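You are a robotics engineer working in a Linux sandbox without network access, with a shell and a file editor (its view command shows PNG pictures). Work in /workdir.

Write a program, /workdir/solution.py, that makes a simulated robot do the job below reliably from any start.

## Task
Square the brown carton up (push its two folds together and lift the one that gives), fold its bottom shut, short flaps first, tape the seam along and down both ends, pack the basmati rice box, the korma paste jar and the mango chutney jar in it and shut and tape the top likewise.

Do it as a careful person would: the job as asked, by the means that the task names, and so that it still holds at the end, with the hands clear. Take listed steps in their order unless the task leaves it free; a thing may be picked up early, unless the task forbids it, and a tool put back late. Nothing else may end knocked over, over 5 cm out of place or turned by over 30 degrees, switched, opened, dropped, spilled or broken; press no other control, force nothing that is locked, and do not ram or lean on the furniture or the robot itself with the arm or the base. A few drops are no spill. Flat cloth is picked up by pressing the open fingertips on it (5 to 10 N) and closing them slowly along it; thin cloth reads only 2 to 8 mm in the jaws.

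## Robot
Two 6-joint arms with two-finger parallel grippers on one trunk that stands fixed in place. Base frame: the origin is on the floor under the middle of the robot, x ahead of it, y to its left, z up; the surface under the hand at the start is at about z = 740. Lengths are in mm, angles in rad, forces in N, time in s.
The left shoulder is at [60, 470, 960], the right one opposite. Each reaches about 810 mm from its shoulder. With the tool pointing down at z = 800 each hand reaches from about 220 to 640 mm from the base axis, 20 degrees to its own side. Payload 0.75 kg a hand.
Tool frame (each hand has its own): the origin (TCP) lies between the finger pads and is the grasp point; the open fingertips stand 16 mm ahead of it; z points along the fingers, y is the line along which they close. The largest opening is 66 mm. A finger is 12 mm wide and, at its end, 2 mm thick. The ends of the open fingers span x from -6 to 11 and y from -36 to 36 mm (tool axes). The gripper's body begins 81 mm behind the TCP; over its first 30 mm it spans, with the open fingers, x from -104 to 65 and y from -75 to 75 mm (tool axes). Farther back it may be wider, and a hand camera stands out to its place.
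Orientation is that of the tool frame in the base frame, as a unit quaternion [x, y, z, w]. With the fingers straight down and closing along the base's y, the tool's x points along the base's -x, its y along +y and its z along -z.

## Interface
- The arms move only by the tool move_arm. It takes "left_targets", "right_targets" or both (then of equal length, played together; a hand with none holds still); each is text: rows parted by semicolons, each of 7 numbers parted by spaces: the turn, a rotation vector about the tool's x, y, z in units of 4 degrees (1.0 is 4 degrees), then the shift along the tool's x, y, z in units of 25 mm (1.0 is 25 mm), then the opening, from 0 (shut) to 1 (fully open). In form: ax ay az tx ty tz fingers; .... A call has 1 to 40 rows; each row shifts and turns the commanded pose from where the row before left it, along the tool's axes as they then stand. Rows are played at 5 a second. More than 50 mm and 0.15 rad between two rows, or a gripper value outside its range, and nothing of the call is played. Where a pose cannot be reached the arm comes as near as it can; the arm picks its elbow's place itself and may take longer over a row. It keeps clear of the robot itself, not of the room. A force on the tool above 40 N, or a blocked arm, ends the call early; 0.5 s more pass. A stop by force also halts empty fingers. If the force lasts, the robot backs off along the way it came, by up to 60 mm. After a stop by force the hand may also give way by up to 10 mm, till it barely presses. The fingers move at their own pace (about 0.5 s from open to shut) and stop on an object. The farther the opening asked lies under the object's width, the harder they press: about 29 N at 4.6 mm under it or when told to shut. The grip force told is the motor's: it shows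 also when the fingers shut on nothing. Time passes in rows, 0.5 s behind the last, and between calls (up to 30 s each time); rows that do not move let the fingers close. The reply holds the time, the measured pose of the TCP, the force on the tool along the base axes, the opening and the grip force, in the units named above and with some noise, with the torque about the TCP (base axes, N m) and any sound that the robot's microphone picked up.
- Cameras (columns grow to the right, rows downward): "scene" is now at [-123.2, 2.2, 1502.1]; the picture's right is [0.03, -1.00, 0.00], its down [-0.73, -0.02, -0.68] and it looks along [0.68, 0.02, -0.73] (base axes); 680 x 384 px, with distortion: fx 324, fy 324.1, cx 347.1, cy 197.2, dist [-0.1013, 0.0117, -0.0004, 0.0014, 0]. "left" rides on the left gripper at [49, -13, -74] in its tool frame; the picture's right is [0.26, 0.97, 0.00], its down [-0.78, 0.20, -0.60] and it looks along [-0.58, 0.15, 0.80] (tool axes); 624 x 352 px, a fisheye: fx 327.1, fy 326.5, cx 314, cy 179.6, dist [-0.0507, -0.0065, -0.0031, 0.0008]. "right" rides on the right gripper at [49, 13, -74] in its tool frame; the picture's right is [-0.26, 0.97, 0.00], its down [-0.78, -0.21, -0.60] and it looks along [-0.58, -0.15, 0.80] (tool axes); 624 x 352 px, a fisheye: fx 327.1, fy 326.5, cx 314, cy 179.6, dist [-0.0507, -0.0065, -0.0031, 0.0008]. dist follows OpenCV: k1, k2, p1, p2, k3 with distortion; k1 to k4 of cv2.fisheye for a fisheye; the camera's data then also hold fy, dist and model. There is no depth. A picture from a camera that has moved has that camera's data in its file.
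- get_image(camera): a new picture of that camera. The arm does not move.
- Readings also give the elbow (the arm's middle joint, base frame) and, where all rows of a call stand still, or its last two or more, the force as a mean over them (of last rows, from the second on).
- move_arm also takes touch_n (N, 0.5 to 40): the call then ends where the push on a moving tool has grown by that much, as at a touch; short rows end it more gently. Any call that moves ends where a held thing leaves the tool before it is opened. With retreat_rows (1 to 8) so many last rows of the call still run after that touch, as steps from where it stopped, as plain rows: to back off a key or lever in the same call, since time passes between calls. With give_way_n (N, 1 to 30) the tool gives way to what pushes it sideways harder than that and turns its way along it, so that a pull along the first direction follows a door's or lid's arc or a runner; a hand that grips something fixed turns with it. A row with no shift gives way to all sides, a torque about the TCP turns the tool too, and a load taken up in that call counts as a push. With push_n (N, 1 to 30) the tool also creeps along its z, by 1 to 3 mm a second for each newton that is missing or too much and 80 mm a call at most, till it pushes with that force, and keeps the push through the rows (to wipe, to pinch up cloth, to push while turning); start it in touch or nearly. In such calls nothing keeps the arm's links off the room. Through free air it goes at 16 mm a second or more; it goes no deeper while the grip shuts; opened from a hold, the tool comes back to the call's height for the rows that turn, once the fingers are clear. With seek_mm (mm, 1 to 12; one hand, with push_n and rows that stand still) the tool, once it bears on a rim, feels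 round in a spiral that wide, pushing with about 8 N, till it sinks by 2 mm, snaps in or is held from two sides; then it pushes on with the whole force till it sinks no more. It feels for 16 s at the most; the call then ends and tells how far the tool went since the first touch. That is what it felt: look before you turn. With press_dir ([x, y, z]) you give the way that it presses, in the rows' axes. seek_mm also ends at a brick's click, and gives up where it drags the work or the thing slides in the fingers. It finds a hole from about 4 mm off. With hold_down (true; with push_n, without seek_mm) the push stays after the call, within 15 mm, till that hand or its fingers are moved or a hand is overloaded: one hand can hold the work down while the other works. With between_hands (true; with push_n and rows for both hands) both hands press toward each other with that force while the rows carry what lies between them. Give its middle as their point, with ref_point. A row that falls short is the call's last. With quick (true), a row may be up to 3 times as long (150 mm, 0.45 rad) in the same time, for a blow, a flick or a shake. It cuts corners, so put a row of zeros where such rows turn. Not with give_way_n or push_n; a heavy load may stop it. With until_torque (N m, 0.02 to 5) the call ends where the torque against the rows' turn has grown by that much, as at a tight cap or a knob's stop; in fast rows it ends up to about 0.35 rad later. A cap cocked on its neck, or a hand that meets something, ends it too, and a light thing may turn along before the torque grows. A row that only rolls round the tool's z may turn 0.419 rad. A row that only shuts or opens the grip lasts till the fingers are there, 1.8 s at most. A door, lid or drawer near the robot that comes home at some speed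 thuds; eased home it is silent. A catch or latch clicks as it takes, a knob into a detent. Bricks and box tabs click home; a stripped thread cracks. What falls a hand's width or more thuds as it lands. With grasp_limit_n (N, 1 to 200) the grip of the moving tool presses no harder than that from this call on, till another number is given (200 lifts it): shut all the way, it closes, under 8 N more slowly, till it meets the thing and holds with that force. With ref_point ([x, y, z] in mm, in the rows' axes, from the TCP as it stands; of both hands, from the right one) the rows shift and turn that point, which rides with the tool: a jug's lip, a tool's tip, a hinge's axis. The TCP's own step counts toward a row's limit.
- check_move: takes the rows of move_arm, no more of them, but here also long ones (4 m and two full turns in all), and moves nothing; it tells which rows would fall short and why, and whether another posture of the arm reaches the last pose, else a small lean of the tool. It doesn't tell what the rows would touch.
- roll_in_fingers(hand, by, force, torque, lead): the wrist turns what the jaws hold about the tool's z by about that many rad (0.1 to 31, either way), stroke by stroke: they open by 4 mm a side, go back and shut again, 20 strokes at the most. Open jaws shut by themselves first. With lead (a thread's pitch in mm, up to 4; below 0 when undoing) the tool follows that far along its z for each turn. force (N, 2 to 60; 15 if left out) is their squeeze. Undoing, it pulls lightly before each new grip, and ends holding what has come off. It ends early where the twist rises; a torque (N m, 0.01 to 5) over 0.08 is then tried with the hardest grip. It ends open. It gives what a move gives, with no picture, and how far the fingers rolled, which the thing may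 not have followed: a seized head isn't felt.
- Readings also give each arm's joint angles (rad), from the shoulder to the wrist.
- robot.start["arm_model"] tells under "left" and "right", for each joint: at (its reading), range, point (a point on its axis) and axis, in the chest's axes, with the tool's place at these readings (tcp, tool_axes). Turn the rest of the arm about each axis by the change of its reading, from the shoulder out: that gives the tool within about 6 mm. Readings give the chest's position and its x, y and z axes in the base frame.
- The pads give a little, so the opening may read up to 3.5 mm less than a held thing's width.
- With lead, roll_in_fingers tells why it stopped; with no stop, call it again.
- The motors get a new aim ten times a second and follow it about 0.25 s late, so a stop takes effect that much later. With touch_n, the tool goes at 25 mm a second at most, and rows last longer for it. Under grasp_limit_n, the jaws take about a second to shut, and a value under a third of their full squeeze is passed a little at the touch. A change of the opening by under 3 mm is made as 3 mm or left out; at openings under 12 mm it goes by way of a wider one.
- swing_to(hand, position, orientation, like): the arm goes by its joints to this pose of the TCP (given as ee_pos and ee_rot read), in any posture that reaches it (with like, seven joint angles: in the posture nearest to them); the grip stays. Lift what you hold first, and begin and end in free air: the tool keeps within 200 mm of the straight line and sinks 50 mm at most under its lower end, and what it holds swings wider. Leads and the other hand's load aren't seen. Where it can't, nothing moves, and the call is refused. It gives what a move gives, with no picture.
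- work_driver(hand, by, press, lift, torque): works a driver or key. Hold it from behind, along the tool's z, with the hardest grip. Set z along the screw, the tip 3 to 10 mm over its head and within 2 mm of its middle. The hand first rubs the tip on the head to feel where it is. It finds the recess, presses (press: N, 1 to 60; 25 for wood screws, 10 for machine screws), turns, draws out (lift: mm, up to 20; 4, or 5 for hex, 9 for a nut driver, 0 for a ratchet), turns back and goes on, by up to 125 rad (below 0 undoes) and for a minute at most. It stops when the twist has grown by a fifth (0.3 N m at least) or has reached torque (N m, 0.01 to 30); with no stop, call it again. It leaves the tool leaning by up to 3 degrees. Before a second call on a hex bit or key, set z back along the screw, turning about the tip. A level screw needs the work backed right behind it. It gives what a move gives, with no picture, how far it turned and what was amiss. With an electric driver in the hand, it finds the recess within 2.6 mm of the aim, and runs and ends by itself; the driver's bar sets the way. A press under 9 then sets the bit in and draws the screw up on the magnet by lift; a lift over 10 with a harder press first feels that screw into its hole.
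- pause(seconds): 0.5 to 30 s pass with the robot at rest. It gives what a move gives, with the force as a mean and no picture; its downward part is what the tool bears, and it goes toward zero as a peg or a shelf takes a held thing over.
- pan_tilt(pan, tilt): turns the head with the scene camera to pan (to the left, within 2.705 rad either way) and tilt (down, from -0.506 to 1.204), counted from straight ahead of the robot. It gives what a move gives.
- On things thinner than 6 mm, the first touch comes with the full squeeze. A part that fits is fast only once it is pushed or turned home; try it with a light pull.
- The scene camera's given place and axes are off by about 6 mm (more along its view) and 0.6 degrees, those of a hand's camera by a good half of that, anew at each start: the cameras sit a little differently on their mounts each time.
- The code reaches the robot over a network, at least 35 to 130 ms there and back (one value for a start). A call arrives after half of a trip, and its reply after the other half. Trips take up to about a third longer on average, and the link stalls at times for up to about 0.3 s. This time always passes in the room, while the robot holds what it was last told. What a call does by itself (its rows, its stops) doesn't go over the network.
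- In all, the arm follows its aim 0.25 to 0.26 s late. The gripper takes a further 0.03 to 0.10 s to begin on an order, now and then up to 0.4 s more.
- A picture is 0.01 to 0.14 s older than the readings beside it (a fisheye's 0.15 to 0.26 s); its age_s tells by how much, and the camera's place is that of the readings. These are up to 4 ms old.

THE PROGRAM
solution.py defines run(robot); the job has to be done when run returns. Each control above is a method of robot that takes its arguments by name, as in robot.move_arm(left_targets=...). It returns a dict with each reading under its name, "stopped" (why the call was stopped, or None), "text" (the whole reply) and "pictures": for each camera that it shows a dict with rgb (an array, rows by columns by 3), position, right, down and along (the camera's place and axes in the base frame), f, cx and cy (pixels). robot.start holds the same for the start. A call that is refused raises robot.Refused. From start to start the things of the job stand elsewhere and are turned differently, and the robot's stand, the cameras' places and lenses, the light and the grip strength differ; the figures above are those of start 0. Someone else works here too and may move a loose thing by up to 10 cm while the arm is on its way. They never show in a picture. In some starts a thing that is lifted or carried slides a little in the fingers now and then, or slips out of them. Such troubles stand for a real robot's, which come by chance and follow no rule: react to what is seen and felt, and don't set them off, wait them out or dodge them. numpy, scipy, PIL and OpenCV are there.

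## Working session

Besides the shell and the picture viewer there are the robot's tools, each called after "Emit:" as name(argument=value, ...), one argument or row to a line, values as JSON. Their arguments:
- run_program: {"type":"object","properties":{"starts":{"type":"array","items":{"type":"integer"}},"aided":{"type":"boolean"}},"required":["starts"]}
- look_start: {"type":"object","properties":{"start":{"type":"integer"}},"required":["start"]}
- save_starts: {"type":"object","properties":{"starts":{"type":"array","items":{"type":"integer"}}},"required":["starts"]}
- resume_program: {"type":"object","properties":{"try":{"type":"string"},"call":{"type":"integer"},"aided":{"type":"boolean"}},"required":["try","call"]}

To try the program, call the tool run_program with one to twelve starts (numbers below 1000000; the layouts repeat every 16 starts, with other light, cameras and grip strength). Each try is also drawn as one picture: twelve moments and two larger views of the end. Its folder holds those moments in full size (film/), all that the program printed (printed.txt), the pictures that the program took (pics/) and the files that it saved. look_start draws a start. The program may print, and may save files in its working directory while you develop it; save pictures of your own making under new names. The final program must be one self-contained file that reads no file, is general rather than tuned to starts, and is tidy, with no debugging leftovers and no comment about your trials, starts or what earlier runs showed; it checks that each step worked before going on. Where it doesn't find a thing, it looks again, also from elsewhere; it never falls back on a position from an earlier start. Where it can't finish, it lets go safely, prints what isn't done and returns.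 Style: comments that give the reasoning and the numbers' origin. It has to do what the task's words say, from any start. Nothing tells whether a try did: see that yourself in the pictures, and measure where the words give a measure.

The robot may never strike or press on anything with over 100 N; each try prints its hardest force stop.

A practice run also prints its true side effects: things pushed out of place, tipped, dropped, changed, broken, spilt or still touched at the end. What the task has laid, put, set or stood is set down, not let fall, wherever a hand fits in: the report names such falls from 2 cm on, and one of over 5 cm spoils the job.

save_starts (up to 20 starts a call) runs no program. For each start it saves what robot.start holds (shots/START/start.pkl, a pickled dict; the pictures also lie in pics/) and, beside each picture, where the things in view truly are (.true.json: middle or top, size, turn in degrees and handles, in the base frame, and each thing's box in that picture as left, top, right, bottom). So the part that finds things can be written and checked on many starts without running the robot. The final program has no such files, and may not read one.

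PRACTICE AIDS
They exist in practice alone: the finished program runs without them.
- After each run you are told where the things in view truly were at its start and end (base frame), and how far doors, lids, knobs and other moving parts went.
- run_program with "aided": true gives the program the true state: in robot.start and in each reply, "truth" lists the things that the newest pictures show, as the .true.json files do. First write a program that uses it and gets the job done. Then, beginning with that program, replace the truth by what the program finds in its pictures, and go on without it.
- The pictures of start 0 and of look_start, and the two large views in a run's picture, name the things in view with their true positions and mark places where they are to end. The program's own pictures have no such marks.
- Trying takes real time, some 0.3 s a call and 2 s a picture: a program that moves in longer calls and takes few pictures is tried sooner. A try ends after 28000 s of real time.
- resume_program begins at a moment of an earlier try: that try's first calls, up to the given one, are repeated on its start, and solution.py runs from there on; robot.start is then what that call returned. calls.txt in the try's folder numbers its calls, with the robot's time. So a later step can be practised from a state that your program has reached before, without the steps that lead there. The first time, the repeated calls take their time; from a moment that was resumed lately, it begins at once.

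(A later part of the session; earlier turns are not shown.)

Emit:
run_program(
  starts=[8,9,11,12,13],
  aided=true,
)

```text
start 8: the program ran to its end; ended at 250 s after 151 calls; force stops 0; side effects: kit carton back bottom is still touched; picture: runs/108_start8/film.png
truly, at the start (base frame, mm): basmati rice box middle [599.0, 126.0, 773.0], turned 9.0 degrees; brown carton inside top [396.0, -111.0, 818.0], turned -117.0 degrees; korma paste jar middle [477.0, 81.0, 773.0], turned 10.0 degrees; mango chutney jar middle [314.0, 87.0, 773.0], turned -32.0 degrees; lid middle [314.0, 87.0, 802.0], turned -32.0 degrees; brown carton back wall middle [367.0, -264.0, 751.0], turned to 178.0 degrees (shut 90.0, open 0.0); lid middle [477.0, 81.0, 802.0], turned 10.0 degrees; brown carton back bottom flap middle [288.0, -224.0, 751.0], turned to 0.0 degrees (shut 90.0, open 0.0); brown carton back top flap middle [446.0, -305.0, 751.0], turned to 0.0 degrees (shut 90.0, open 0.0); brown carton front bottom flap middle [357.0, -90.0, 742.0], turned to 0.0 degrees (shut 90.0, open 0.0); brown carton left wall middle [452.0, -100.0, 748.0], turned to 2.0 degrees (shut 90.0, open 0.0); brown carton left bottom flap middle [376.0, -61.0, 748.0], turned to 0.0 degrees (shut 90.0, open 0.0); brown carton front top flap middle [515.0, -172.0, 742.0], turned to 0.0 degrees (shut 90.0, open 0.0); brown carton left top flap middle [527.0, -139.0, 748.0], turned to 0.0 degrees (shut 90.0, open 0.0); gold star middle [445.0, 295.0, 777.0], turned -90.0 degrees; wooden bead middle [380.0, 356.0, 752.0], turned 90.0 degrees
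truly, at the end (base frame, mm): brown carton middle [415.0, -53.0, 754.0], turned -94.0 degrees; basmati rice box middle [300.0, 320.0, 773.0], turned -49.0 degrees; korma paste jar middle [303.0, 219.0, 773.0], turned 3.0 degrees; mango chutney jar middle [491.0, 187.0, 773.0], turned -8.0 degrees; brown carton back bottom flap middle [333.0, -151.0, 878.0], turned to -2.8 degrees (shut 90.0, open 0.0); brown carton right bottom flap middle [325.0, -210.0, 819.0], turned to -0.0 degrees (shut 90.0, open 0.0); brown carton back wall middle [421.0, -158.0, 865.0], turned to 134.3 degrees (shut 90.0, open 0.0); brown carton right wall middle [409.0, -216.0, 808.0], turned to 45.7 degrees (shut 90.0, open 0.0); brown carton front bottom flap middle [327.0, -46.0, 766.0], turned to 0.3 degrees (shut 90.0, open 0.0); brown carton left bottom flap middle [342.0, 12.0, 822.0], turned to 0.0 degrees (shut 90.0, open 0.0); brown carton back top flap middle [509.0, -165.0, 853.0], turned to 0.0 degrees (shut 90.0, open 0.0); brown carton left wall middle [426.0, 6.0, 811.0], turned to 45.7 degrees (shut 90.0, open 0.0); brown carton front top flap middle [503.0, -59.0, 745.0], turned to 2.5 degrees (shut 90.0, open 0.0); brown carton left top flap middle [510.0, -1.0, 800.0], turned to 0.0 degrees (shut 90.0, open 0.0); wooden bead middle [380.0, 480.0, 752.0], turned 90.0 degrees; wooden bead middle [380.0, 418.0, 752.0], turned 90.0 degrees
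truly, parts that move: brown carton back wall turns from 90 (shut) to 0 (open) degrees: 178 at the start, 73 to 178 on the way, 134.3 at the end; brown carton back bottom flap turns from 90 (shut) to 0 (open) degrees: 0 at the start, -2.8 to 0 on the way, -2.8 at the end; brown carton back top flap turns from 90 (shut) to 0 (open) degrees: 0 at the start, 0 to 0 on the way, 0 at the end; brown carton front bottom flap turns from 90 (shut) to 0 (open) degrees: 0 at the start, 0 to 0.3 on the way, 0.3 at the end; brown carton left wall turns from 90 (shut) to 0 (open) degrees: 2 at the start, 2 to 107 on the way, 45.7 at the end; brown carton left bottom flap turns from 90 (shut) to 0 (open) degrees: 0 at the start, 0 to 0 on the way, 0 at the end; brown carton front top flap turns from 90 (shut) to 0 (open) degrees: 0 at the start, 0 to 2.5 on the way, 2.5 at the end; brown carton left top flap turns from 90 (shut) to 0 (open) degrees: 0 at the start, 0 to 0 on the way, 0 at the end

start 9: the program ran to its end; ended at 193 s after 122 calls; force stops 0; side effects: none; picture: runs/108_start9/film.png
truly, at the start (base frame, mm): basmati rice box middle [588.0, 188.0, 773.0], turned -128.0 degrees; brown carton inside top [424.0, -82.0, 818.0], turned -109.0 degrees; korma paste jar middle [471.0, 200.0, 773.0], turned 116.0 degrees; mango chutney jar middle [387.0, 139.0, 773.0], turned -82.0 degrees; lid middle [387.0, 139.0, 802.0], turned -82.0 degrees; brown carton front bottom flap middle [382.0, -67.0, 742.0], turned to 0.0 degrees (shut 90.0, open 0.0); brown carton left bottom flap middle [398.0, -35.0, 748.0], turned to 0.0 degrees (shut 90.0, open 0.0); lid middle [471.0, 200.0, 802.0], turned 116.0 degrees; brown carton back bottom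 flap middle [333.0, -209.0, 751.0], turned to 0.0 degrees (shut 90.0, open 0.0); brown carton left wall middle [478.0, -63.0, 748.0], turned to 2.0 degrees (shut 90.0, open 0.0); brown carton back wall middle [417.0, -238.0, 751.0], turned to 178.0 degrees (shut 90.0, open 0.0); brown carton left top flap middle [558.0, -91.0, 748.0], turned to 0.0 degrees (shut 90.0, open 0.0); brown carton front top flap middle [550.0, -126.0, 742.0], turned to 0.0 degrees (shut 90.0, open 0.0); brown carton back top flap middle [501.0, -267.0, 751.0], turned to 0.0 degrees (shut 90.0, open 0.0); gold star middle [445.0, 395.0, 777.0], turned -90.0 degrees; wooden bead middle [380.0, 456.0, 752.0], turned 90.0 degrees
truly, at the end (base frame, mm): brown carton middle [376.0, -52.0, 742.0], turned -85.0 degrees; basmati rice box middle [550.0, 214.0, 773.0], turned 88.0 degrees; brown carton inside top [331.0, -55.0, 819.0], turned -85.0 degrees; korma paste jar middle [482.0, 205.0, 773.0], turned 113.0 degrees; mango chutney jar middle [300.0, 207.0, 773.0], turned -83.0 degrees; brown carton back bottom flap middle [298.0, -188.0, 822.0], turned to 0.0 degrees (shut 90.0, open 0.0); brown carton right bottom flap middle [306.0, -234.0, 780.0], turned to 0.0 degrees (shut 90.0, open 0.0); brown carton back wall middle [386.0, -180.0, 823.0], turned to 149.3 degrees (shut 90.0, open 0.0); brown carton front bottom flap middle [287.0, -59.0, 742.0], turned to 0.9 degrees (shut 90.0, open 0.0); brown carton left bottom flap middle [287.0, -13.0, 784.0], turned to 0.0 degrees (shut 90.0, open 0.0); brown carton back top flap middle [475.0, -173.0, 824.0], turned to -1.2 degrees (shut 90.0, open 0.0); brown carton right top flap middle [475.0, -219.0, 781.0], turned to 0.0 degrees (shut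 90.0, open 0.0); brown carton left wall middle [372.0, -5.0, 784.0], turned to 30.7 degrees (shut 90.0, open 0.0); brown carton front top flap middle [464.0, -44.0, 742.0], turned to -0.8 degrees (shut 90.0, open 0.0); brown carton left top flap middle [456.0, 1.0, 783.0], turned to 2.7 degrees (shut 90.0, open 0.0); wooden bead middle [380.0, 456.0, 752.0], turned 90.0 degrees
truly, parts that move: brown carton front bottom flap turns from 90 (shut) to 0 (open) degrees: 0 at the start, 0 to 0.9 on the way, 0.9 at the end; brown carton left bottom flap turns from 90 (shut) to 0 (open) degrees: 0 at the start, 0 to 0 on the way, 0 at the end; brown carton back bottom flap turns from 90 (shut) to 0 (open) degrees: 0 at the start, 0 to 0 on the way, 0 at the end; brown carton left wall turns from 90 (shut) to 0 (open) degrees: 2 at the start, 2 to 111.2 on the way, 30.7 at the end; brown carton back wall turns from 90 (shut) to 0 (open) degrees: 178 at the start, 68.8 to 178 on the way, 149.3 at the end; brown carton left top flap turns from 90 (shut) to 0 (open) degrees: 0 at the start, 0 to 23.7 on the way, 2.7 at the end; brown carton front top flap turns from 90 (shut) to 0 (open) degrees: 0 at the start, -0.8 to 0.6 on the way, -0.8 at the end; brown carton back top flap turns from 90 (shut) to 0 (open) degrees: 0 at the start, -7.1 to 0 on the way, -1.2 at the end

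start 11: the program ran to its end; ended at 194 s after 116 calls; force stops 0; side effects: kit carton back bottom is still touched; picture: runs/108_start11/film.png
truly, at the start (base frame, mm): brown carton middle [362.0, -162.0, 742.0], turned -69.0 degrees; basmati rice box middle [507.0, 96.0, 773.0], turned 36.0 degrees; brown carton inside top [320.0, -178.0, 818.0], turned -69.0 degrees; korma paste jar middle [386.0, 29.0, 773.0], turned -58.0 degrees; mango chutney jar middle [531.0, 242.0, 773.0], turned -148.0 degrees; brown carton left wall middle [349.0, -129.0, 748.0], turned to 2.0 degrees (shut 90.0, open 0.0); brown carton left top flap middle [429.0, -99.0, 748.0], turned to 0.0 degrees (shut 90.0, open 0.0); brown carton front top flap middle [445.0, -130.0, 742.0], turned to 0.0 degrees (shut 90.0, open 0.0); brown carton left bottom flap middle [270.0, -159.0, 748.0], turned to 0.0 degrees (shut 90.0, open 0.0); brown carton front bottom flap middle [279.0, -193.0, 742.0], turned to 0.0 degrees (shut 90.0, open 0.0); brown carton back wall middle [415.0, -302.0, 751.0], turned to 178.0 degrees (shut 90.0, open 0.0); lid middle [386.0, 29.0, 802.0], turned -58.0 degrees; brown carton back top flap middle [498.0, -270.0, 751.0], turned to 0.0 degrees (shut 90.0, open 0.0); brown carton back bottom flap middle [332.0, -333.0, 751.0], turned to 0.0 degrees (shut 90.0, open 0.0); carton leaflet middle [717.0, -220.0, 873.0], turned -94.0 degrees; lid middle [531.0, 242.0, 802.0], turned -148.0 degrees
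truly, at the end (base frame, mm): brown carton middle [419.0, -61.0, 756.0], turned -86.0 degrees; basmati rice box middle [382.0, 252.0, 773.0], turned -38.0 degrees; brown carton inside top [385.0, -63.0, 838.0], turned -86.0 degrees; korma paste jar middle [300.0, 207.0, 773.0], turned -55.0 degrees; mango chutney jar middle [531.0, 242.0, 773.0], turned -148.0 degrees; brown carton back bottom flap middle [353.0, -192.0, 855.0], turned to -3.5 degrees (shut 90.0, open 0.0); brown carton right bottom flap middle [354.0, -240.0, 808.0], turned to 0.1 degrees (shut 90.0, open 0.0); brown carton back wall middle [440.0, -186.0, 840.0], turned to 147.4 degrees (shut 90.0, open 0.0); brown carton right wall middle [438.0, -234.0, 797.0], turned to 32.6 degrees (shut 90.0, open 0.0); brown carton front bottom flap middle [331.0, -68.0, 769.0], turned to 0.5 degrees (shut 90.0, open 0.0); brown carton back top flap middle [528.0, -179.0, 828.0], turned to -0.3 degrees (shut 90.0, open 0.0); brown carton right top flap middle [522.0, -228.0, 785.0], turned to 0.9 degrees (shut 90.0, open 0.0); brown carton left bottom flap middle [338.0, -19.0, 811.0], turned to 0.0 degrees (shut 90.0, open 0.0); brown carton left wall middle [421.0, -13.0, 800.0], turned to 32.6 degrees (shut 90.0, open 0.0); brown carton front top flap middle [507.0, -54.0, 746.0], turned to 2.1 degrees (shut 90.0, open 0.0); brown carton left top flap middle [505.0, -6.0, 788.0], turned to -0.4 degrees (shut 90.0, open 0.0)
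truly, parts that move: brown carton left wall turns from 90 (shut) to 0 (open) degrees: 2 at the start, 2 to 99.2 on the way, 32.6 at the end; brown carton left top flap turns from 90 (shut) to 0 (open) degrees: 0 at the start, -0.4 to 0 on the way, -0.4 at the end; brown carton front top flap turns from 90 (shut) to 0 (open) degrees: 0 at the start, 0 to 2.1 on the way, 2.1 at the end; brown carton left bottom flap turns from 90 (shut) to 0 (open) degrees: 0 at the start, 0 to 0 on the way, 0 at the end; brown carton front bottom flap turns from 90 (shut) to 0 (open) degrees: 0 at the start, 0 to 0.5 on the way, 0.5 at the end; brown carton back wall turns from 90 (shut) to 0 (open) degrees: 178 at the start, 80.8 to 178 on the way, 147.4 at the end; brown carton back top flap turns from 90 (shut) to 0 (open) degrees: 0 at the start, -0.3 to 0 on the way, -0.3 at the end; brown carton back bottom flap turns from 90 (shut) to 0 (open) degrees: 0 at the start, -3.5 to 0 on the way, -3.5 at the end

start 12: the program ran to its end; ended at 230 s after 126 calls; force stops 0; side effects: none; picture: runs/108_start12/film.png
truly, at the start (base frame, mm): brown carton middle [445.0, -205.0, 742.0], turned -90.0 degrees; basmati rice box middle [308.0, 101.0, 773.0], turned 82.0 degrees; brown carton inside top [400.0, -205.0, 818.0], turned -90.0 degrees; korma paste jar middle [505.0, 160.0, 773.0], turned 32.0 degrees; mango chutney jar middle [455.0, 0.0, 773.0], turned -84.0 degrees; brown carton back wall middle [445.0, -355.0, 751.0], turned to 178.0 degrees (shut 90.0, open 0.0); brown carton back bottom flap middle [356.0, -355.0, 751.0], turned to 0.0 degrees (shut 90.0, open 0.0); brown carton left wall middle [445.0, -170.0, 748.0], turned to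 2.0 degrees (shut 90.0, open 0.0); brown carton front bottom flap middle [356.0, -205.0, 742.0], turned to 0.0 degrees (shut 90.0, open 0.0); brown carton left bottom flap middle [360.0, -170.0, 748.0], turned to 0.0 degrees (shut 90.0, open 0.0); brown carton back top flap middle [534.0, -355.0, 751.0], turned to 0.0 degrees (shut 90.0, open 0.0); brown carton front top flap middle [534.0, -205.0, 742.0], turned to 0.0 degrees (shut 90.0, open 0.0); brown carton left top flap middle [530.0, -170.0, 748.0], turned to 0.0 degrees (shut 90.0, open 0.0); lid middle [455.0, 0.0, 802.0], turned -84.0 degrees; lid middle [505.0, 160.0, 802.0], turned 32.0 degrees; carton leaflet middle [732.0, -280.0, 873.0], turned -90.0 degrees
truly, at the end (base frame, mm): brown carton middle [423.0, -181.0, 866.0], turned -24.0 degrees; basmati rice box middle [299.0, 244.0, 773.0], turned 90.0 degrees; brown carton inside top [454.0, -111.0, 911.0], turned -24.0 degrees; korma paste jar middle [505.0, 160.0, 773.0], turned 33.0 degrees; mango chutney jar middle [370.0, 222.0, 773.0], turned -78.0 degrees; wooden bead middle [380.0, 430.0, 752.0], turned 90.0 degrees; brown carton front bottom flap middle [423.0, -181.0, 955.0], turned to -0.9 degrees (shut 90.0, open 0.0); wooden bead middle [380.0, 368.0, 752.0], turned 90.0 degrees; wooden bead middle [442.0, 399.0, 752.0], turned 90.0 degrees; wooden bead middle [380.0, 306.0, 752.0], turned 90.0 degrees; wooden bead middle [442.0, 337.0, 752.0], turned 90.0 degrees; lid middle [370.0, 222.0, 802.0], turned -78.0 degrees; red tape gun middle [454.0, -621.0, 769.0], turned 10.0 degrees; red candle middle [532.0, 408.0, 773.0], turned 90.0 degrees; red tree stand middle [485.0, 610.0, 855.0], turned -90.0 degrees; white candle middle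 [532.0, 363.0, 773.0], turned 90.0 degrees
truly, parts that move: brown carton back wall turns from 90 (shut) to 0 (open) degrees: 178 at the start, 45 to 178 on the way, 93.5 at the end; brown carton back bottom flap turns from 90 (shut) to 0 (open) degrees: 0 at the start, -2.6 to 0 on the way, -2.1 at the end; brown carton left wall turns from 90 (shut) to 0 (open) degrees: 2 at the start, 2 to 135 on the way, 86.5 at the end; brown carton front bottom flap turns from 90 (shut) to 0 (open) degrees: 0 at the start, -0.9 to 0.1 on the way, -0.9 at the end; brown carton left bottom flap turns from 90 (shut) to 0 (open) degrees: 0 at the start, -56.6 to 2.5 on the way, -27.5 at the end; brown carton back top flap turns from 90 (shut) to 0 (open) degrees: 0 at the start, -3 to 2.8 on the way, 0.9 at the end; brown carton front top flap turns from 90 (shut) to 0 (open) degrees: 0 at the start, -3.4 to 7.5 on the way, 0.8 at the end; brown carton left top flap turns from 90 (shut) to 0 (open) degrees: 0 at the start, -0.9 to 0 on the way, -0.9 at the end

start 13: the program ran to its end; ended at 102 s after 70 calls; force stops 1, the hardest at 40 N; side effects: kit carton is still touched; kit carton back is still touched; picture: runs/108_start13/film.png
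truly, at the start (base frame, mm): brown carton middle [445.0, -55.0, 742.0], turned -90.0 degrees; basmati rice box middle [524.0, 259.0, 773.0], turned -13.0 degrees; brown carton inside top [400.0, -55.0, 818.0], turned -90.0 degrees; korma paste jar middle [334.0, 209.0, 773.0], turned 10.0 degrees; mango chutney jar middle [411.0, 149.0, 773.0], turned 101.0 degrees; lid middle [334.0, 209.0, 802.0], turned 10.0 degrees; lid middle [411.0, 149.0, 802.0], turned 101.0 degrees; brown carton front bottom flap middle [356.0, -55.0, 742.0], turned to 0.0 degrees (shut 90.0, open 0.0); brown carton left bottom flap middle [360.0, -20.0, 748.0], turned to 0.0 degrees (shut 90.0, open 0.0); brown carton back bottom flap middle [356.0, -205.0, 751.0], turned to 0.0 degrees (shut 90.0, open 0.0); brown carton left wall middle [445.0, -20.0, 748.0], turned to 2.0 degrees (shut 90.0, open 0.0); brown carton back wall middle [445.0, -205.0, 751.0], turned to 178.0 degrees (shut 90.0, open 0.0); gold star middle [445.0, 395.0, 777.0], turned -90.0 degrees; brown carton front top flap middle [534.0, -55.0, 742.0], turned to 0.0 degrees (shut 90.0, open 0.0); brown carton left top flap middle [530.0, -20.0, 748.0], turned to 0.0 degrees (shut 90.0, open 0.0); brown carton back top flap middle [534.0, -205.0, 751.0], turned to 0.0 degrees (shut 90.0, open 0.0)
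truly, at the end (base frame, mm): brown carton middle [422.0, -24.0, 744.0], turned -92.0 degrees; basmati rice box middle [524.0, 259.0, 773.0], turned -13.0 degrees; brown carton inside top [377.0, -24.0, 820.0], turned -92.0 degrees; korma paste jar middle [334.0, 209.0, 773.0], turned 10.0 degrees; mango chutney jar middle [412.0, 240.0, 773.0], turned 106.0 degrees; brown carton right wall middle [414.0, -210.0, 744.0], turned to 2.0 degrees (shut 90.0, open 0.0); brown carton left wall middle [423.0, 11.0, 751.0], turned to 2.0 degrees (shut 90.0, open 0.0); brown carton left bottom flap middle [338.0, 14.0, 750.0], turned to -0.0 degrees (shut 90.0, open 0.0); brown carton back wall middle [416.0, -174.0, 751.0], turned to 178.0 degrees (shut 90.0, open 0.0); brown carton right bottom flap middle [329.0, -206.0, 743.0], turned to 0.3 degrees (shut 90.0, open 0.0); brown carton left top flap middle [508.0, 7.0, 751.0], turned to -0.0 degrees (shut 90.0, open 0.0); brown carton front bottom flap middle [333.0, -21.0, 743.0], turned to 0.4 degrees (shut 90.0, open 0.0); lid middle [334.0, 209.0, 802.0], turned 10.0 degrees; brown carton back top flap middle [504.0, -178.0, 751.0], turned to 0.0 degrees (shut 90.0, open 0.0); brown carton back bottom flap middle [327.0, -171.0, 750.0], turned to 0.0 degrees (shut 90.0, open 0.0); lid middle [412.0, 240.0, 802.0], turned 106.0 degrees
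truly, parts that move: brown carton front bottom flap turns from 90 (shut) to 0 (open) degrees: 0 at the start, 0 to 0.6 on the way, 0.4 at the end; brown carton left bottom flap turns from 90 (shut) to 0 (open) degrees: 0 at the start, 0 to 0 on the way, -0 at the end; brown carton back bottom flap turns from 90 (shut) to 0 (open) degrees: 0 at the start, 0 to 0 on the way, 0 at the end; brown carton left wall turns from 90 (shut) to 0 (open) degrees: 2 at the start, 2 to 35.1 on the way, 2 at the end; brown carton back wall turns from 90 (shut) to 0 (open) degrees: 178 at the start, 144.9 to 178 on the way, 178 at the end; brown carton front top flap turns from 90 (shut) to 0 (open) degrees: 0 at the start, 0 to 0.7 on the way, 0.7 at the end; brown carton left top flap turns from 90 (shut) to 0 (open) degrees: 0 at the start, 0 to 0 on the way, -0 at the end; brown carton back top flap turns from 90 (shut) to 0 (open) degrees: 0 at the start, 0 to 0 on the way, 0 at the end
```

```bash
cd /workdir && ./st && wc -l src/*.py dev/*.py && ls runs | tail -20
```

```text
## 108_start8 == 4 stand_up @146 t=241 real 409
<run_path>.Setback: stopped in row 6 (right hand): the held thing left the tool; the commanded pose is now the measured one
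## 108_start9 == 4 stand_up @118 t=186 real 290
<run_path>.Setback: an arm fell short of its way
## 108_start11 == 4 stand_up @111 t=184 real 323
<run_path>.Setback: stopped in row 7 (right hand): the held thing left the tool; the commanded pose is now the measured one
## 108_start12 == done @ 126 real 411
## 108_start13 == 3 open_up @48 t=67 real 114
<run_path>.Setback: stopped in row 8 (left hand): the force on the tool passed its limit at 40 N (the readings are from after the stop); the commanded
   100 src/a_head.py
   261 src/b_arms.py
    35 src/c_model.py
    70 src/d_camera.py
   685 src/e_job.py
    23 dev/e.py
   100 dev/geo.py
   110 dev/lib.py
    98 dev/lib0.py
   147 dev/over.py
   262 dev/steps.py
    14 dev/x1.py
     8 dev/x_film.py
    25 dev/x_open.py
  1938 total
105_start4
105_start5
105_start6
105_start8
106_start8
107_start1
107_start10
107_start11
107_start12
107_start13
107_start14
107_start5
107_start7
107_start8
107_start9
108_start11
108_start12
108_start13
108_start8
108_start9
```

```bash
cd /workdir && cat src/a_head.py src/b_arms.py
```

```text
"""Squares the brown carton, shuts and tapes its bottom, packs it, and shuts and tapes its top.

Lengths are in mm and angles in degrees, in the robot's base frame.
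"""
from collections import namedtuple

import cv2
import numpy as np
from scipy import ndimage, optimize
from scipy.spatial.transform import Rotation

X, Y, Z = np.eye(3)
HANDS = ("left", "right")
SIDE = {"left": 1, "right": -1}
TABLE = 740.0


class Setback(Exception):
    """A step did not go as planned; the job lets go, looks again and goes on from what it sees."""


class GiveUp(Exception):
    """The job cannot be carried on."""


# ------------------------------------------------------------------------------------------------
# Geometry
# ------------------------------------------------------------------------------------------------

def vec(*numbers):
    return np.array(numbers, float)


def norm(v):
    return float(np.linalg.norm(v))


def unit(v):
    return np.asarray(v, float) / np.linalg.norm(v)


def level(v):
    return vec(v[0], v[1], 0)


def sin(degrees):
    return np.sin(np.radians(degrees))


def cos(degrees):
    return np.cos(np.radians(degrees))


def heading(degrees):
    return vec(cos(degrees), sin(degrees), 0)


def bearing(v):
    return float(np.degrees(np.arctan2(v[1], v[0])))


def wrap(degrees, period=360):
    return (degrees + period / 2) % period - period / 2


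def turn(axis, degrees):
    return Rotation.from_rotvec(unit(axis) * np.radians(degrees)).as_matrix()


def angle_between(first, second):
    return float(np.degrees(Rotation.from_matrix(first.T @ second).magnitude()))


def tool_axes(fingers, jaws):
    """The tool's axes with its fingers along one direction, closing as nearly as may be along another."""
    z = unit(fingers)
    y = unit(jaws - z * (jaws @ z))
    return np.column_stack([np.cross(y, z), y, z])


class Frame:
    """A place on the table. w points along the bearing psi and u a quarter turn to the left of it.

    For the carton, u runs along its long walls toward the left hand's end, w away from the robot.
    """

    def __init__(self, centre, psi):
        self.c, self.psi = level(centre), float(psi)
        self.w, self.u = heading(psi), heading(psi + 90)

    def at(self, u, w, z):
        return self.c + u * self.u + w * self.w + z * Z

    def local(self, point):
        d = point - self.c
        return vec(d @ self.u, d @ self.w, d[2])

    def near(self, other, mm, degrees):
        return norm(self.c - other.c) <= mm and abs(wrap(self.psi - other.psi)) <= degrees


# ------------------------------------------------------------------------------------------------
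# The arms
# ------------------------------------------------------------------------------------------------

# Sizes from robot.start["arm_model"]. The upper arm is cranked by 60 mm over its 300 mm.
SHOULDER = {h: vec(60, 470 * SIDE[h], 960) for h in HANDS}
UPPER_ARM, FOREARM, WRIST_TO_TCP = 305.9, 300.0, 199.7
CRANK = np.degrees(np.arctan2(60, 300))
JOINT_LOW = vec(-172, -102, 4, -172, -103, -173)
JOINT_HIGH = vec(172, 69.5, 176, 172, 124, 173)
# From shoulder to wrist. A straighter arm magnifies its joints' friction till the robot stops it for force.
STRETCH, FULL_STRETCH = 575, 597
TIP = 16             # the fingertips stand this far ahead of the TCP
OPENING = 66
DOWN = tool_axes(-Z, Y)


class Pose(namedtuple("Pose", "p axes grip", defaults=[None])):
    """The TCP's place, the tool's axes and the opening (0 to 1; None leaves it as it is)."""

    def shifted(self, step):
        return self._replace(p=self.p + step)

    def gripping(self, grip):
        return self._replace(grip=grip)


# Straight ahead of each shoulder the arms hide nothing of the work from the head's camera.
HOME = {h: Pose(vec(300, 470 * SIDE[h], 1060), DOWN) for h in HANDS}


def stretch(hand, pose):
    return norm(pose.p - WRIST_TO_TCP * pose.axes[:, 2] - SHOULDER[hand])


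def joints_for(hand, pose):
    """Waist, shoulder, elbow, roll, pitch and twist for a pose, with the elbow up; None if too far."""
    d = pose.p - WRIST_TO_TCP * pose.axes[:, 2] - SHOULDER[hand]
    length = norm(d)
    if length > FULL_STRETCH:
        return None
    ahead = unit(level(d))
    side = np.cross(Z, ahead)
    rise = np.arctan2(d[2], d @ ahead) + np.arccos(
        (UPPER_ARM ** 2 + length ** 2 - FOREARM ** 2) / (2 * UPPER_ARM * length))
    fore = unit(d - UPPER_ARM * (ahead * np.cos(rise) + Z * np.sin(rise)))
    shoulder = 90 - np.degrees(rise) - CRANK
    elbow = 90 - np.degrees(np.arctan2(fore[2], fore @ ahead)) - shoulder
    _, y, z = pose.axes.T
    up = np.cross(fore, side)
    roll = np.arctan2(z @ side, -(z @ up))
    hinge = side * np.cos(roll) + up * np.sin(roll)
    pitch = np.arccos(np.clip(fore @ z, -1, 1))
    twist = np.arctan2(np.cross(hinge, y) @ z, hinge @ y)
    return vec(bearing(ahead), shoulder, elbow, *np.degrees([roll, pitch, twist]))


def pose_for(hand, joints):
    waist, shoulder, elbow, roll, pitch, twist = joints
    ahead, side = heading(waist), heading(waist + 90)
    upper = ahead * sin(shoulder + CRANK) + Z * cos(shoulder + CRANK)
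    fore = ahead * sin(shoulder + elbow) + Z * cos(shoulder + elbow)
    up = np.cross(fore, side)
    z = fore * cos(pitch) + (side * sin(roll) - up * cos(roll)) * sin(pitch)
    hinge = side * cos(roll) + up * sin(roll)
    y = hinge * cos(twist) + np.cross(z, hinge) * sin(twist)
    return Pose(SHOULDER[hand] + UPPER_ARM * upper + FOREARM * fore + WRIST_TO_TCP * z, tool_axes(z, y))


def within_reach(hand, pose, axis=None, limit=STRETCH):
    """The pose, leaned about its TCP (about the given axis, else toward the shoulder) till the arm reaches it."""
    if axis is None:
        axis = np.cross(pose.axes[:, 2], SHOULDER[hand] - pose.p)
    for degrees in range(60):
        leaned = min((pose._replace(axes=turn(axis, sign * degrees) @ pose.axes) for sign in (1, -1)),
                     key=lambda option: stretch(hand, option))
        if stretch(hand, leaned) <= limit and joints_for(hand, leaned)[1] <= 66:
            return leaned
    raise Setback(f"the {hand} hand cannot reach {pose.p.round()}")


def either_way(hand, pose, twist):
    """The jaws grip alike after half a turn: the way round that leaves the last joint nearer to twist."""
    def miss(option):
        return abs(joints_for(hand, within_reach(hand, option))[5] - twist)
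    return min((pose, pose._replace(axes=pose.axes @ turn(Z, 180))), key=miss)


def fingers_at(hand, tip, outward, lean, camera, grip=0):
    """Fingertips at a point, the wrist leaned outward, the hand's camera turned from there by so many degrees."""
    x = turn(Z, camera) @ outward
    axes = turn(np.cross(Z, outward), lean) @ tool_axes(-Z, np.cross(-Z, x))
    return within_reach(hand, Pose(tip - TIP * axes[:, 2], axes, grip))


def overreach(hand, point, force):
    """How far beyond a point the soft arm must aim to push on it with a force (N).

    The waist gives about 0.75 degrees per N m and shoulder and elbow a third of that; along the
    arm only the wrist gives.
    """
    out = level(point - SHOULDER[hand])
    lever = out @ out / 1000
    ahead = unit(out)
    side = np.cross(Z, ahead)
    return (side * (force @ side) * (0.013 * lever + 0.3) + ahead * (force @ ahead) * 0.3
            + Z * force[2] * (0.0045 * lever + 0.2))


class Arms:
    """Moves the arms by absolute poses. The robot takes steps from its last aim, so that is kept here."""

    def __init__(self, robot):
        self.robot, self.reply = robot, robot.start
        self.aim = {h: self.measured(h).gripping(min(1, self.width(h) / OPENING)) for h in HANDS}
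        self.heard = ""

    def call(self, control, **arguments):
        try:
            reply = getattr(self.robot, control)(**arguments)
        except self.robot.Refused as refusal:
            raise Setback(f"{control} was refused: {refusal}") from None
        if "left_ee_pos" in reply:
            self.reply = reply
        self.heard += " ".join(line for line in reply["text"].splitlines() if line.startswith("heard"))
        return reply

    def measured(self, hand):
        return Pose(vec(*self.reply[hand + "_ee_pos"]), Rotation.from_quat(self.reply[hand + "_ee_rot"]).as_matrix())

    def width(self, hand):
        return self.reply[hand + "_width"]

    def force(self, hand):
        return vec(*self.reply[hand + "_contact_force"])

    def play(self, paths, **options):
        """Plays a pose a row for each hand. A call that ends early is a setback."""
        for hand, path in paths.items():
            joints = [joints_for(hand, pose) for pose in path]
            if any(q is None or (q < JOINT_LOW).any() or (q > JOINT_HIGH).any() for q in joints):
                raise Setback(f"the {hand} arm cannot follow its way to {path[-1].p.round()}")
        for first in range(0, max(map(len, paths.values())), 40):
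            rows = {}
            for hand, path in paths.items():
                lines = []
                for pose in path[first:first + 40]:
                    last = self.aim[hand]
                    pose = pose.gripping(last.grip if pose.grip is None else pose.grip)
                    spin = np.degrees(Rotation.from_matrix(last.axes.T @ pose.axes).as_rotvec()) / 4
                    shift = last.axes.T @ (pose.p - last.p) / 25
                    lines.append(" ".join(f"{n:.4f}" for n in (*spin, *shift, pose.grip)))
                    self.aim[hand] = pose
                rows[hand + "_targets"] = ";".join(lines)
            reply = self.call("move_arm", **rows, **options)
            if reply["stopped"] or "out of reach" in reply["text"] or "clear of" in reply["text"]:
                for hand in paths:
                    self.aim[hand] = self.measured(hand).gripping(self.aim[hand].grip)
                raise Setback(reply["stopped"] or "an arm fell short of its way")

    def glide(self, ways, step=30, spin=6, rest=0, **options):
        """Straight lines through each hand's pose or poses, the hands abreast, at most step mm and spin degrees a row."""
        ways = {h: [way] if isinstance(way, Pose) else way for h, way in ways.items()}
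        paths = {h: [self.aim[h]] for h in ways}
        for goals in zip(*ways.values()):
            legs = [(paths[h][-1], goal) for h, goal in zip(ways, goals)]
            count = int(np.ceil(max(max(norm(b.p - a.p) / step, angle_between(a.axes, b.axes) / spin, 1)
                                    for a, b in legs)))
            for hand, (a, b) in zip(ways, legs):
                swing = Rotation.from_matrix(a.axes.T @ b.axes).as_rotvec()
                paths[hand] += [Pose(a.p + (b.p - a.p) * t, a.axes @ Rotation.from_rotvec(swing * t).as_matrix(), b.grip)
                                for t in np.arange(1, count + 1) / count]
        self.play({h: path[1:] + path[-1:] * rest for h, path in paths.items()}, **options)

    def shift(self, steps, **options):
        self.glide({h: self.aim[h].shifted(step) for h, step in steps.items()}, **options)

    def raised(self, hand, height):
        """The hand's aim, straight up to at least this height, leaned if the arm needs that."""
        return within_reach(hand, self.aim[hand].shifted(Z * max(0, height - self.aim[hand].p[2])))

    def grip(self, openings):
        """Four still rows let the fingers get there."""
        self.glide({h: self.aim[h].gripping(opening) for h, opening in openings.items()}, rest=3)

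    def let_go(self, openings):
        """Takes the sideways strain out of the arms first, or they would spring off and take a light thing along."""
        self.glide({h: [self.aim[h].shifted(level(self.measured(h).p - self.aim[h].p)).gripping(grip)
                        for grip in (self.aim[h].grip, opening)] for h, opening in openings.items()}, rest=3)

    def swing(self, goals, step=42, spin=8):
        """Through free air by the joints, which takes a long turn of the tool the way round that the wrist allows."""
        ends = {h: (joints_for(h, self.aim[h]), joints_for(h, goal)) for h, goal in goals.items()}
        if any(q is None for pair in ends.values() for q in pair):
            raise Setback("a pose is out of reach")
        count = 1
        while True:
            paths = {h: [pose_for(h, a + (b - a) * t).gripping(goals[h].grip) for t in np.linspace(0, 1, count + 1)]
                     for h, (a, b) in ends.items()}
            if all(norm(b.p - a.p) < step and angle_between(a.axes, b.axes) < spin
                   for path in paths.values() for a, b in zip(path, path[1:])):
                return self.play({h: path[1:] for h, path in paths.items()})
            count += 1 + count // 6

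    def put_at(self, hand, pose):
        """The robot's own joint move. Its aim is absolute, so it also mends ours after stops and pushes."""
        waist, shoulder, elbow, roll, pitch, twist = np.radians(joints_for(hand, pose))
        sign = -SIDE[hand]
        self.call("swing_to", hand=hand, position=pose.p.tolist(),
                  orientation=Rotation.from_matrix(pose.axes).as_quat().tolist(),
                  like=[float(q) for q in (sign * waist, shoulder, 0, elbow, sign * roll, pitch, sign * twist)])
        self.aim[hand] = pose.gripping(self.aim[hand].grip)

    def settle(self, points, weights=(1, 1, 0), within=5):
        """Weight and friction leave the tool off its aim: move the aim by the miss. Friction swallows less than 5 mm."""
        for _ in range(2):
            misses = {h: (point - self.measured(h).p) * weights for h, point in points.items()}
            misses = {h: miss for h, miss in misses.items() if norm(miss) > within}
            if not misses:
                return
            self.shift(misses, step=8, rest=1)

    def set_down(self, heights):
        """Lowers hands, expected to meet the table at those readings, till they stop following their aim."""
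        self.shift({h: Z * min(0, z + 9 - self.measured(h).p[2]) for h, z in heights.items()}, step=8, rest=1)
        sinking = list(heights)
        free = {h: self.force(h)[2] for h in heights}
        for _ in range(11):
            before = {h: self.measured(h).p[2] for h in sinking}
            self.shift({h: -4 * Z for h in sinking}, rest=1)
            borne = {h: self.force(h)[2] - max(free[h], 4) for h in sinking}
            # Well above the table, a hand that stands still is more likely held by its joints' friction.
            sinking = [h for h in sinking if (borne[h] < 14 if before[h] > heights[h] + 13
                                              else borne[h] < 5 and before[h] - self.measured(h).p[2] > 1.5)]
            if not sinking:
                return
        raise Setback(f"the {sinking[0]} hand does not come down where the table should be")

    @staticmethod
    def aside(hand, pose, height):
        """A pose over the work and nearer to the hand's shoulder, where the tool can turn clear of the other hand."""
        p = pose.p + 110 * unit(level(SHOULDER[hand] - pose.p))
        return within_reach(hand, pose._replace(p=vec(p[0], p[1], max(p[2], height))))

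    def come(self, goals, height):
        """From home to poses over the work, whose highest part the fingertips clear at the given height."""
        self.swing({h: self.aside(h, goal, height) for h, goal in goals.items()})
        self.glide({h: [within_reach(h, goal.shifted(Z * max(0, height - goal.p[2]))), goal]
                    for h, goal in goals.items()}, step=25, rest=1)

    def leave(self, hands, height):
        """Straight up to the given height, aside and home."""
        ways = {}
        for hand in hands:
            over = self.raised(hand, height)
            ways[hand] = [over, self.aside(hand, over, height)]
        self.glide(ways, step=20)
        for hand in hands:
            self.put_at(hand, HOME[hand])
```

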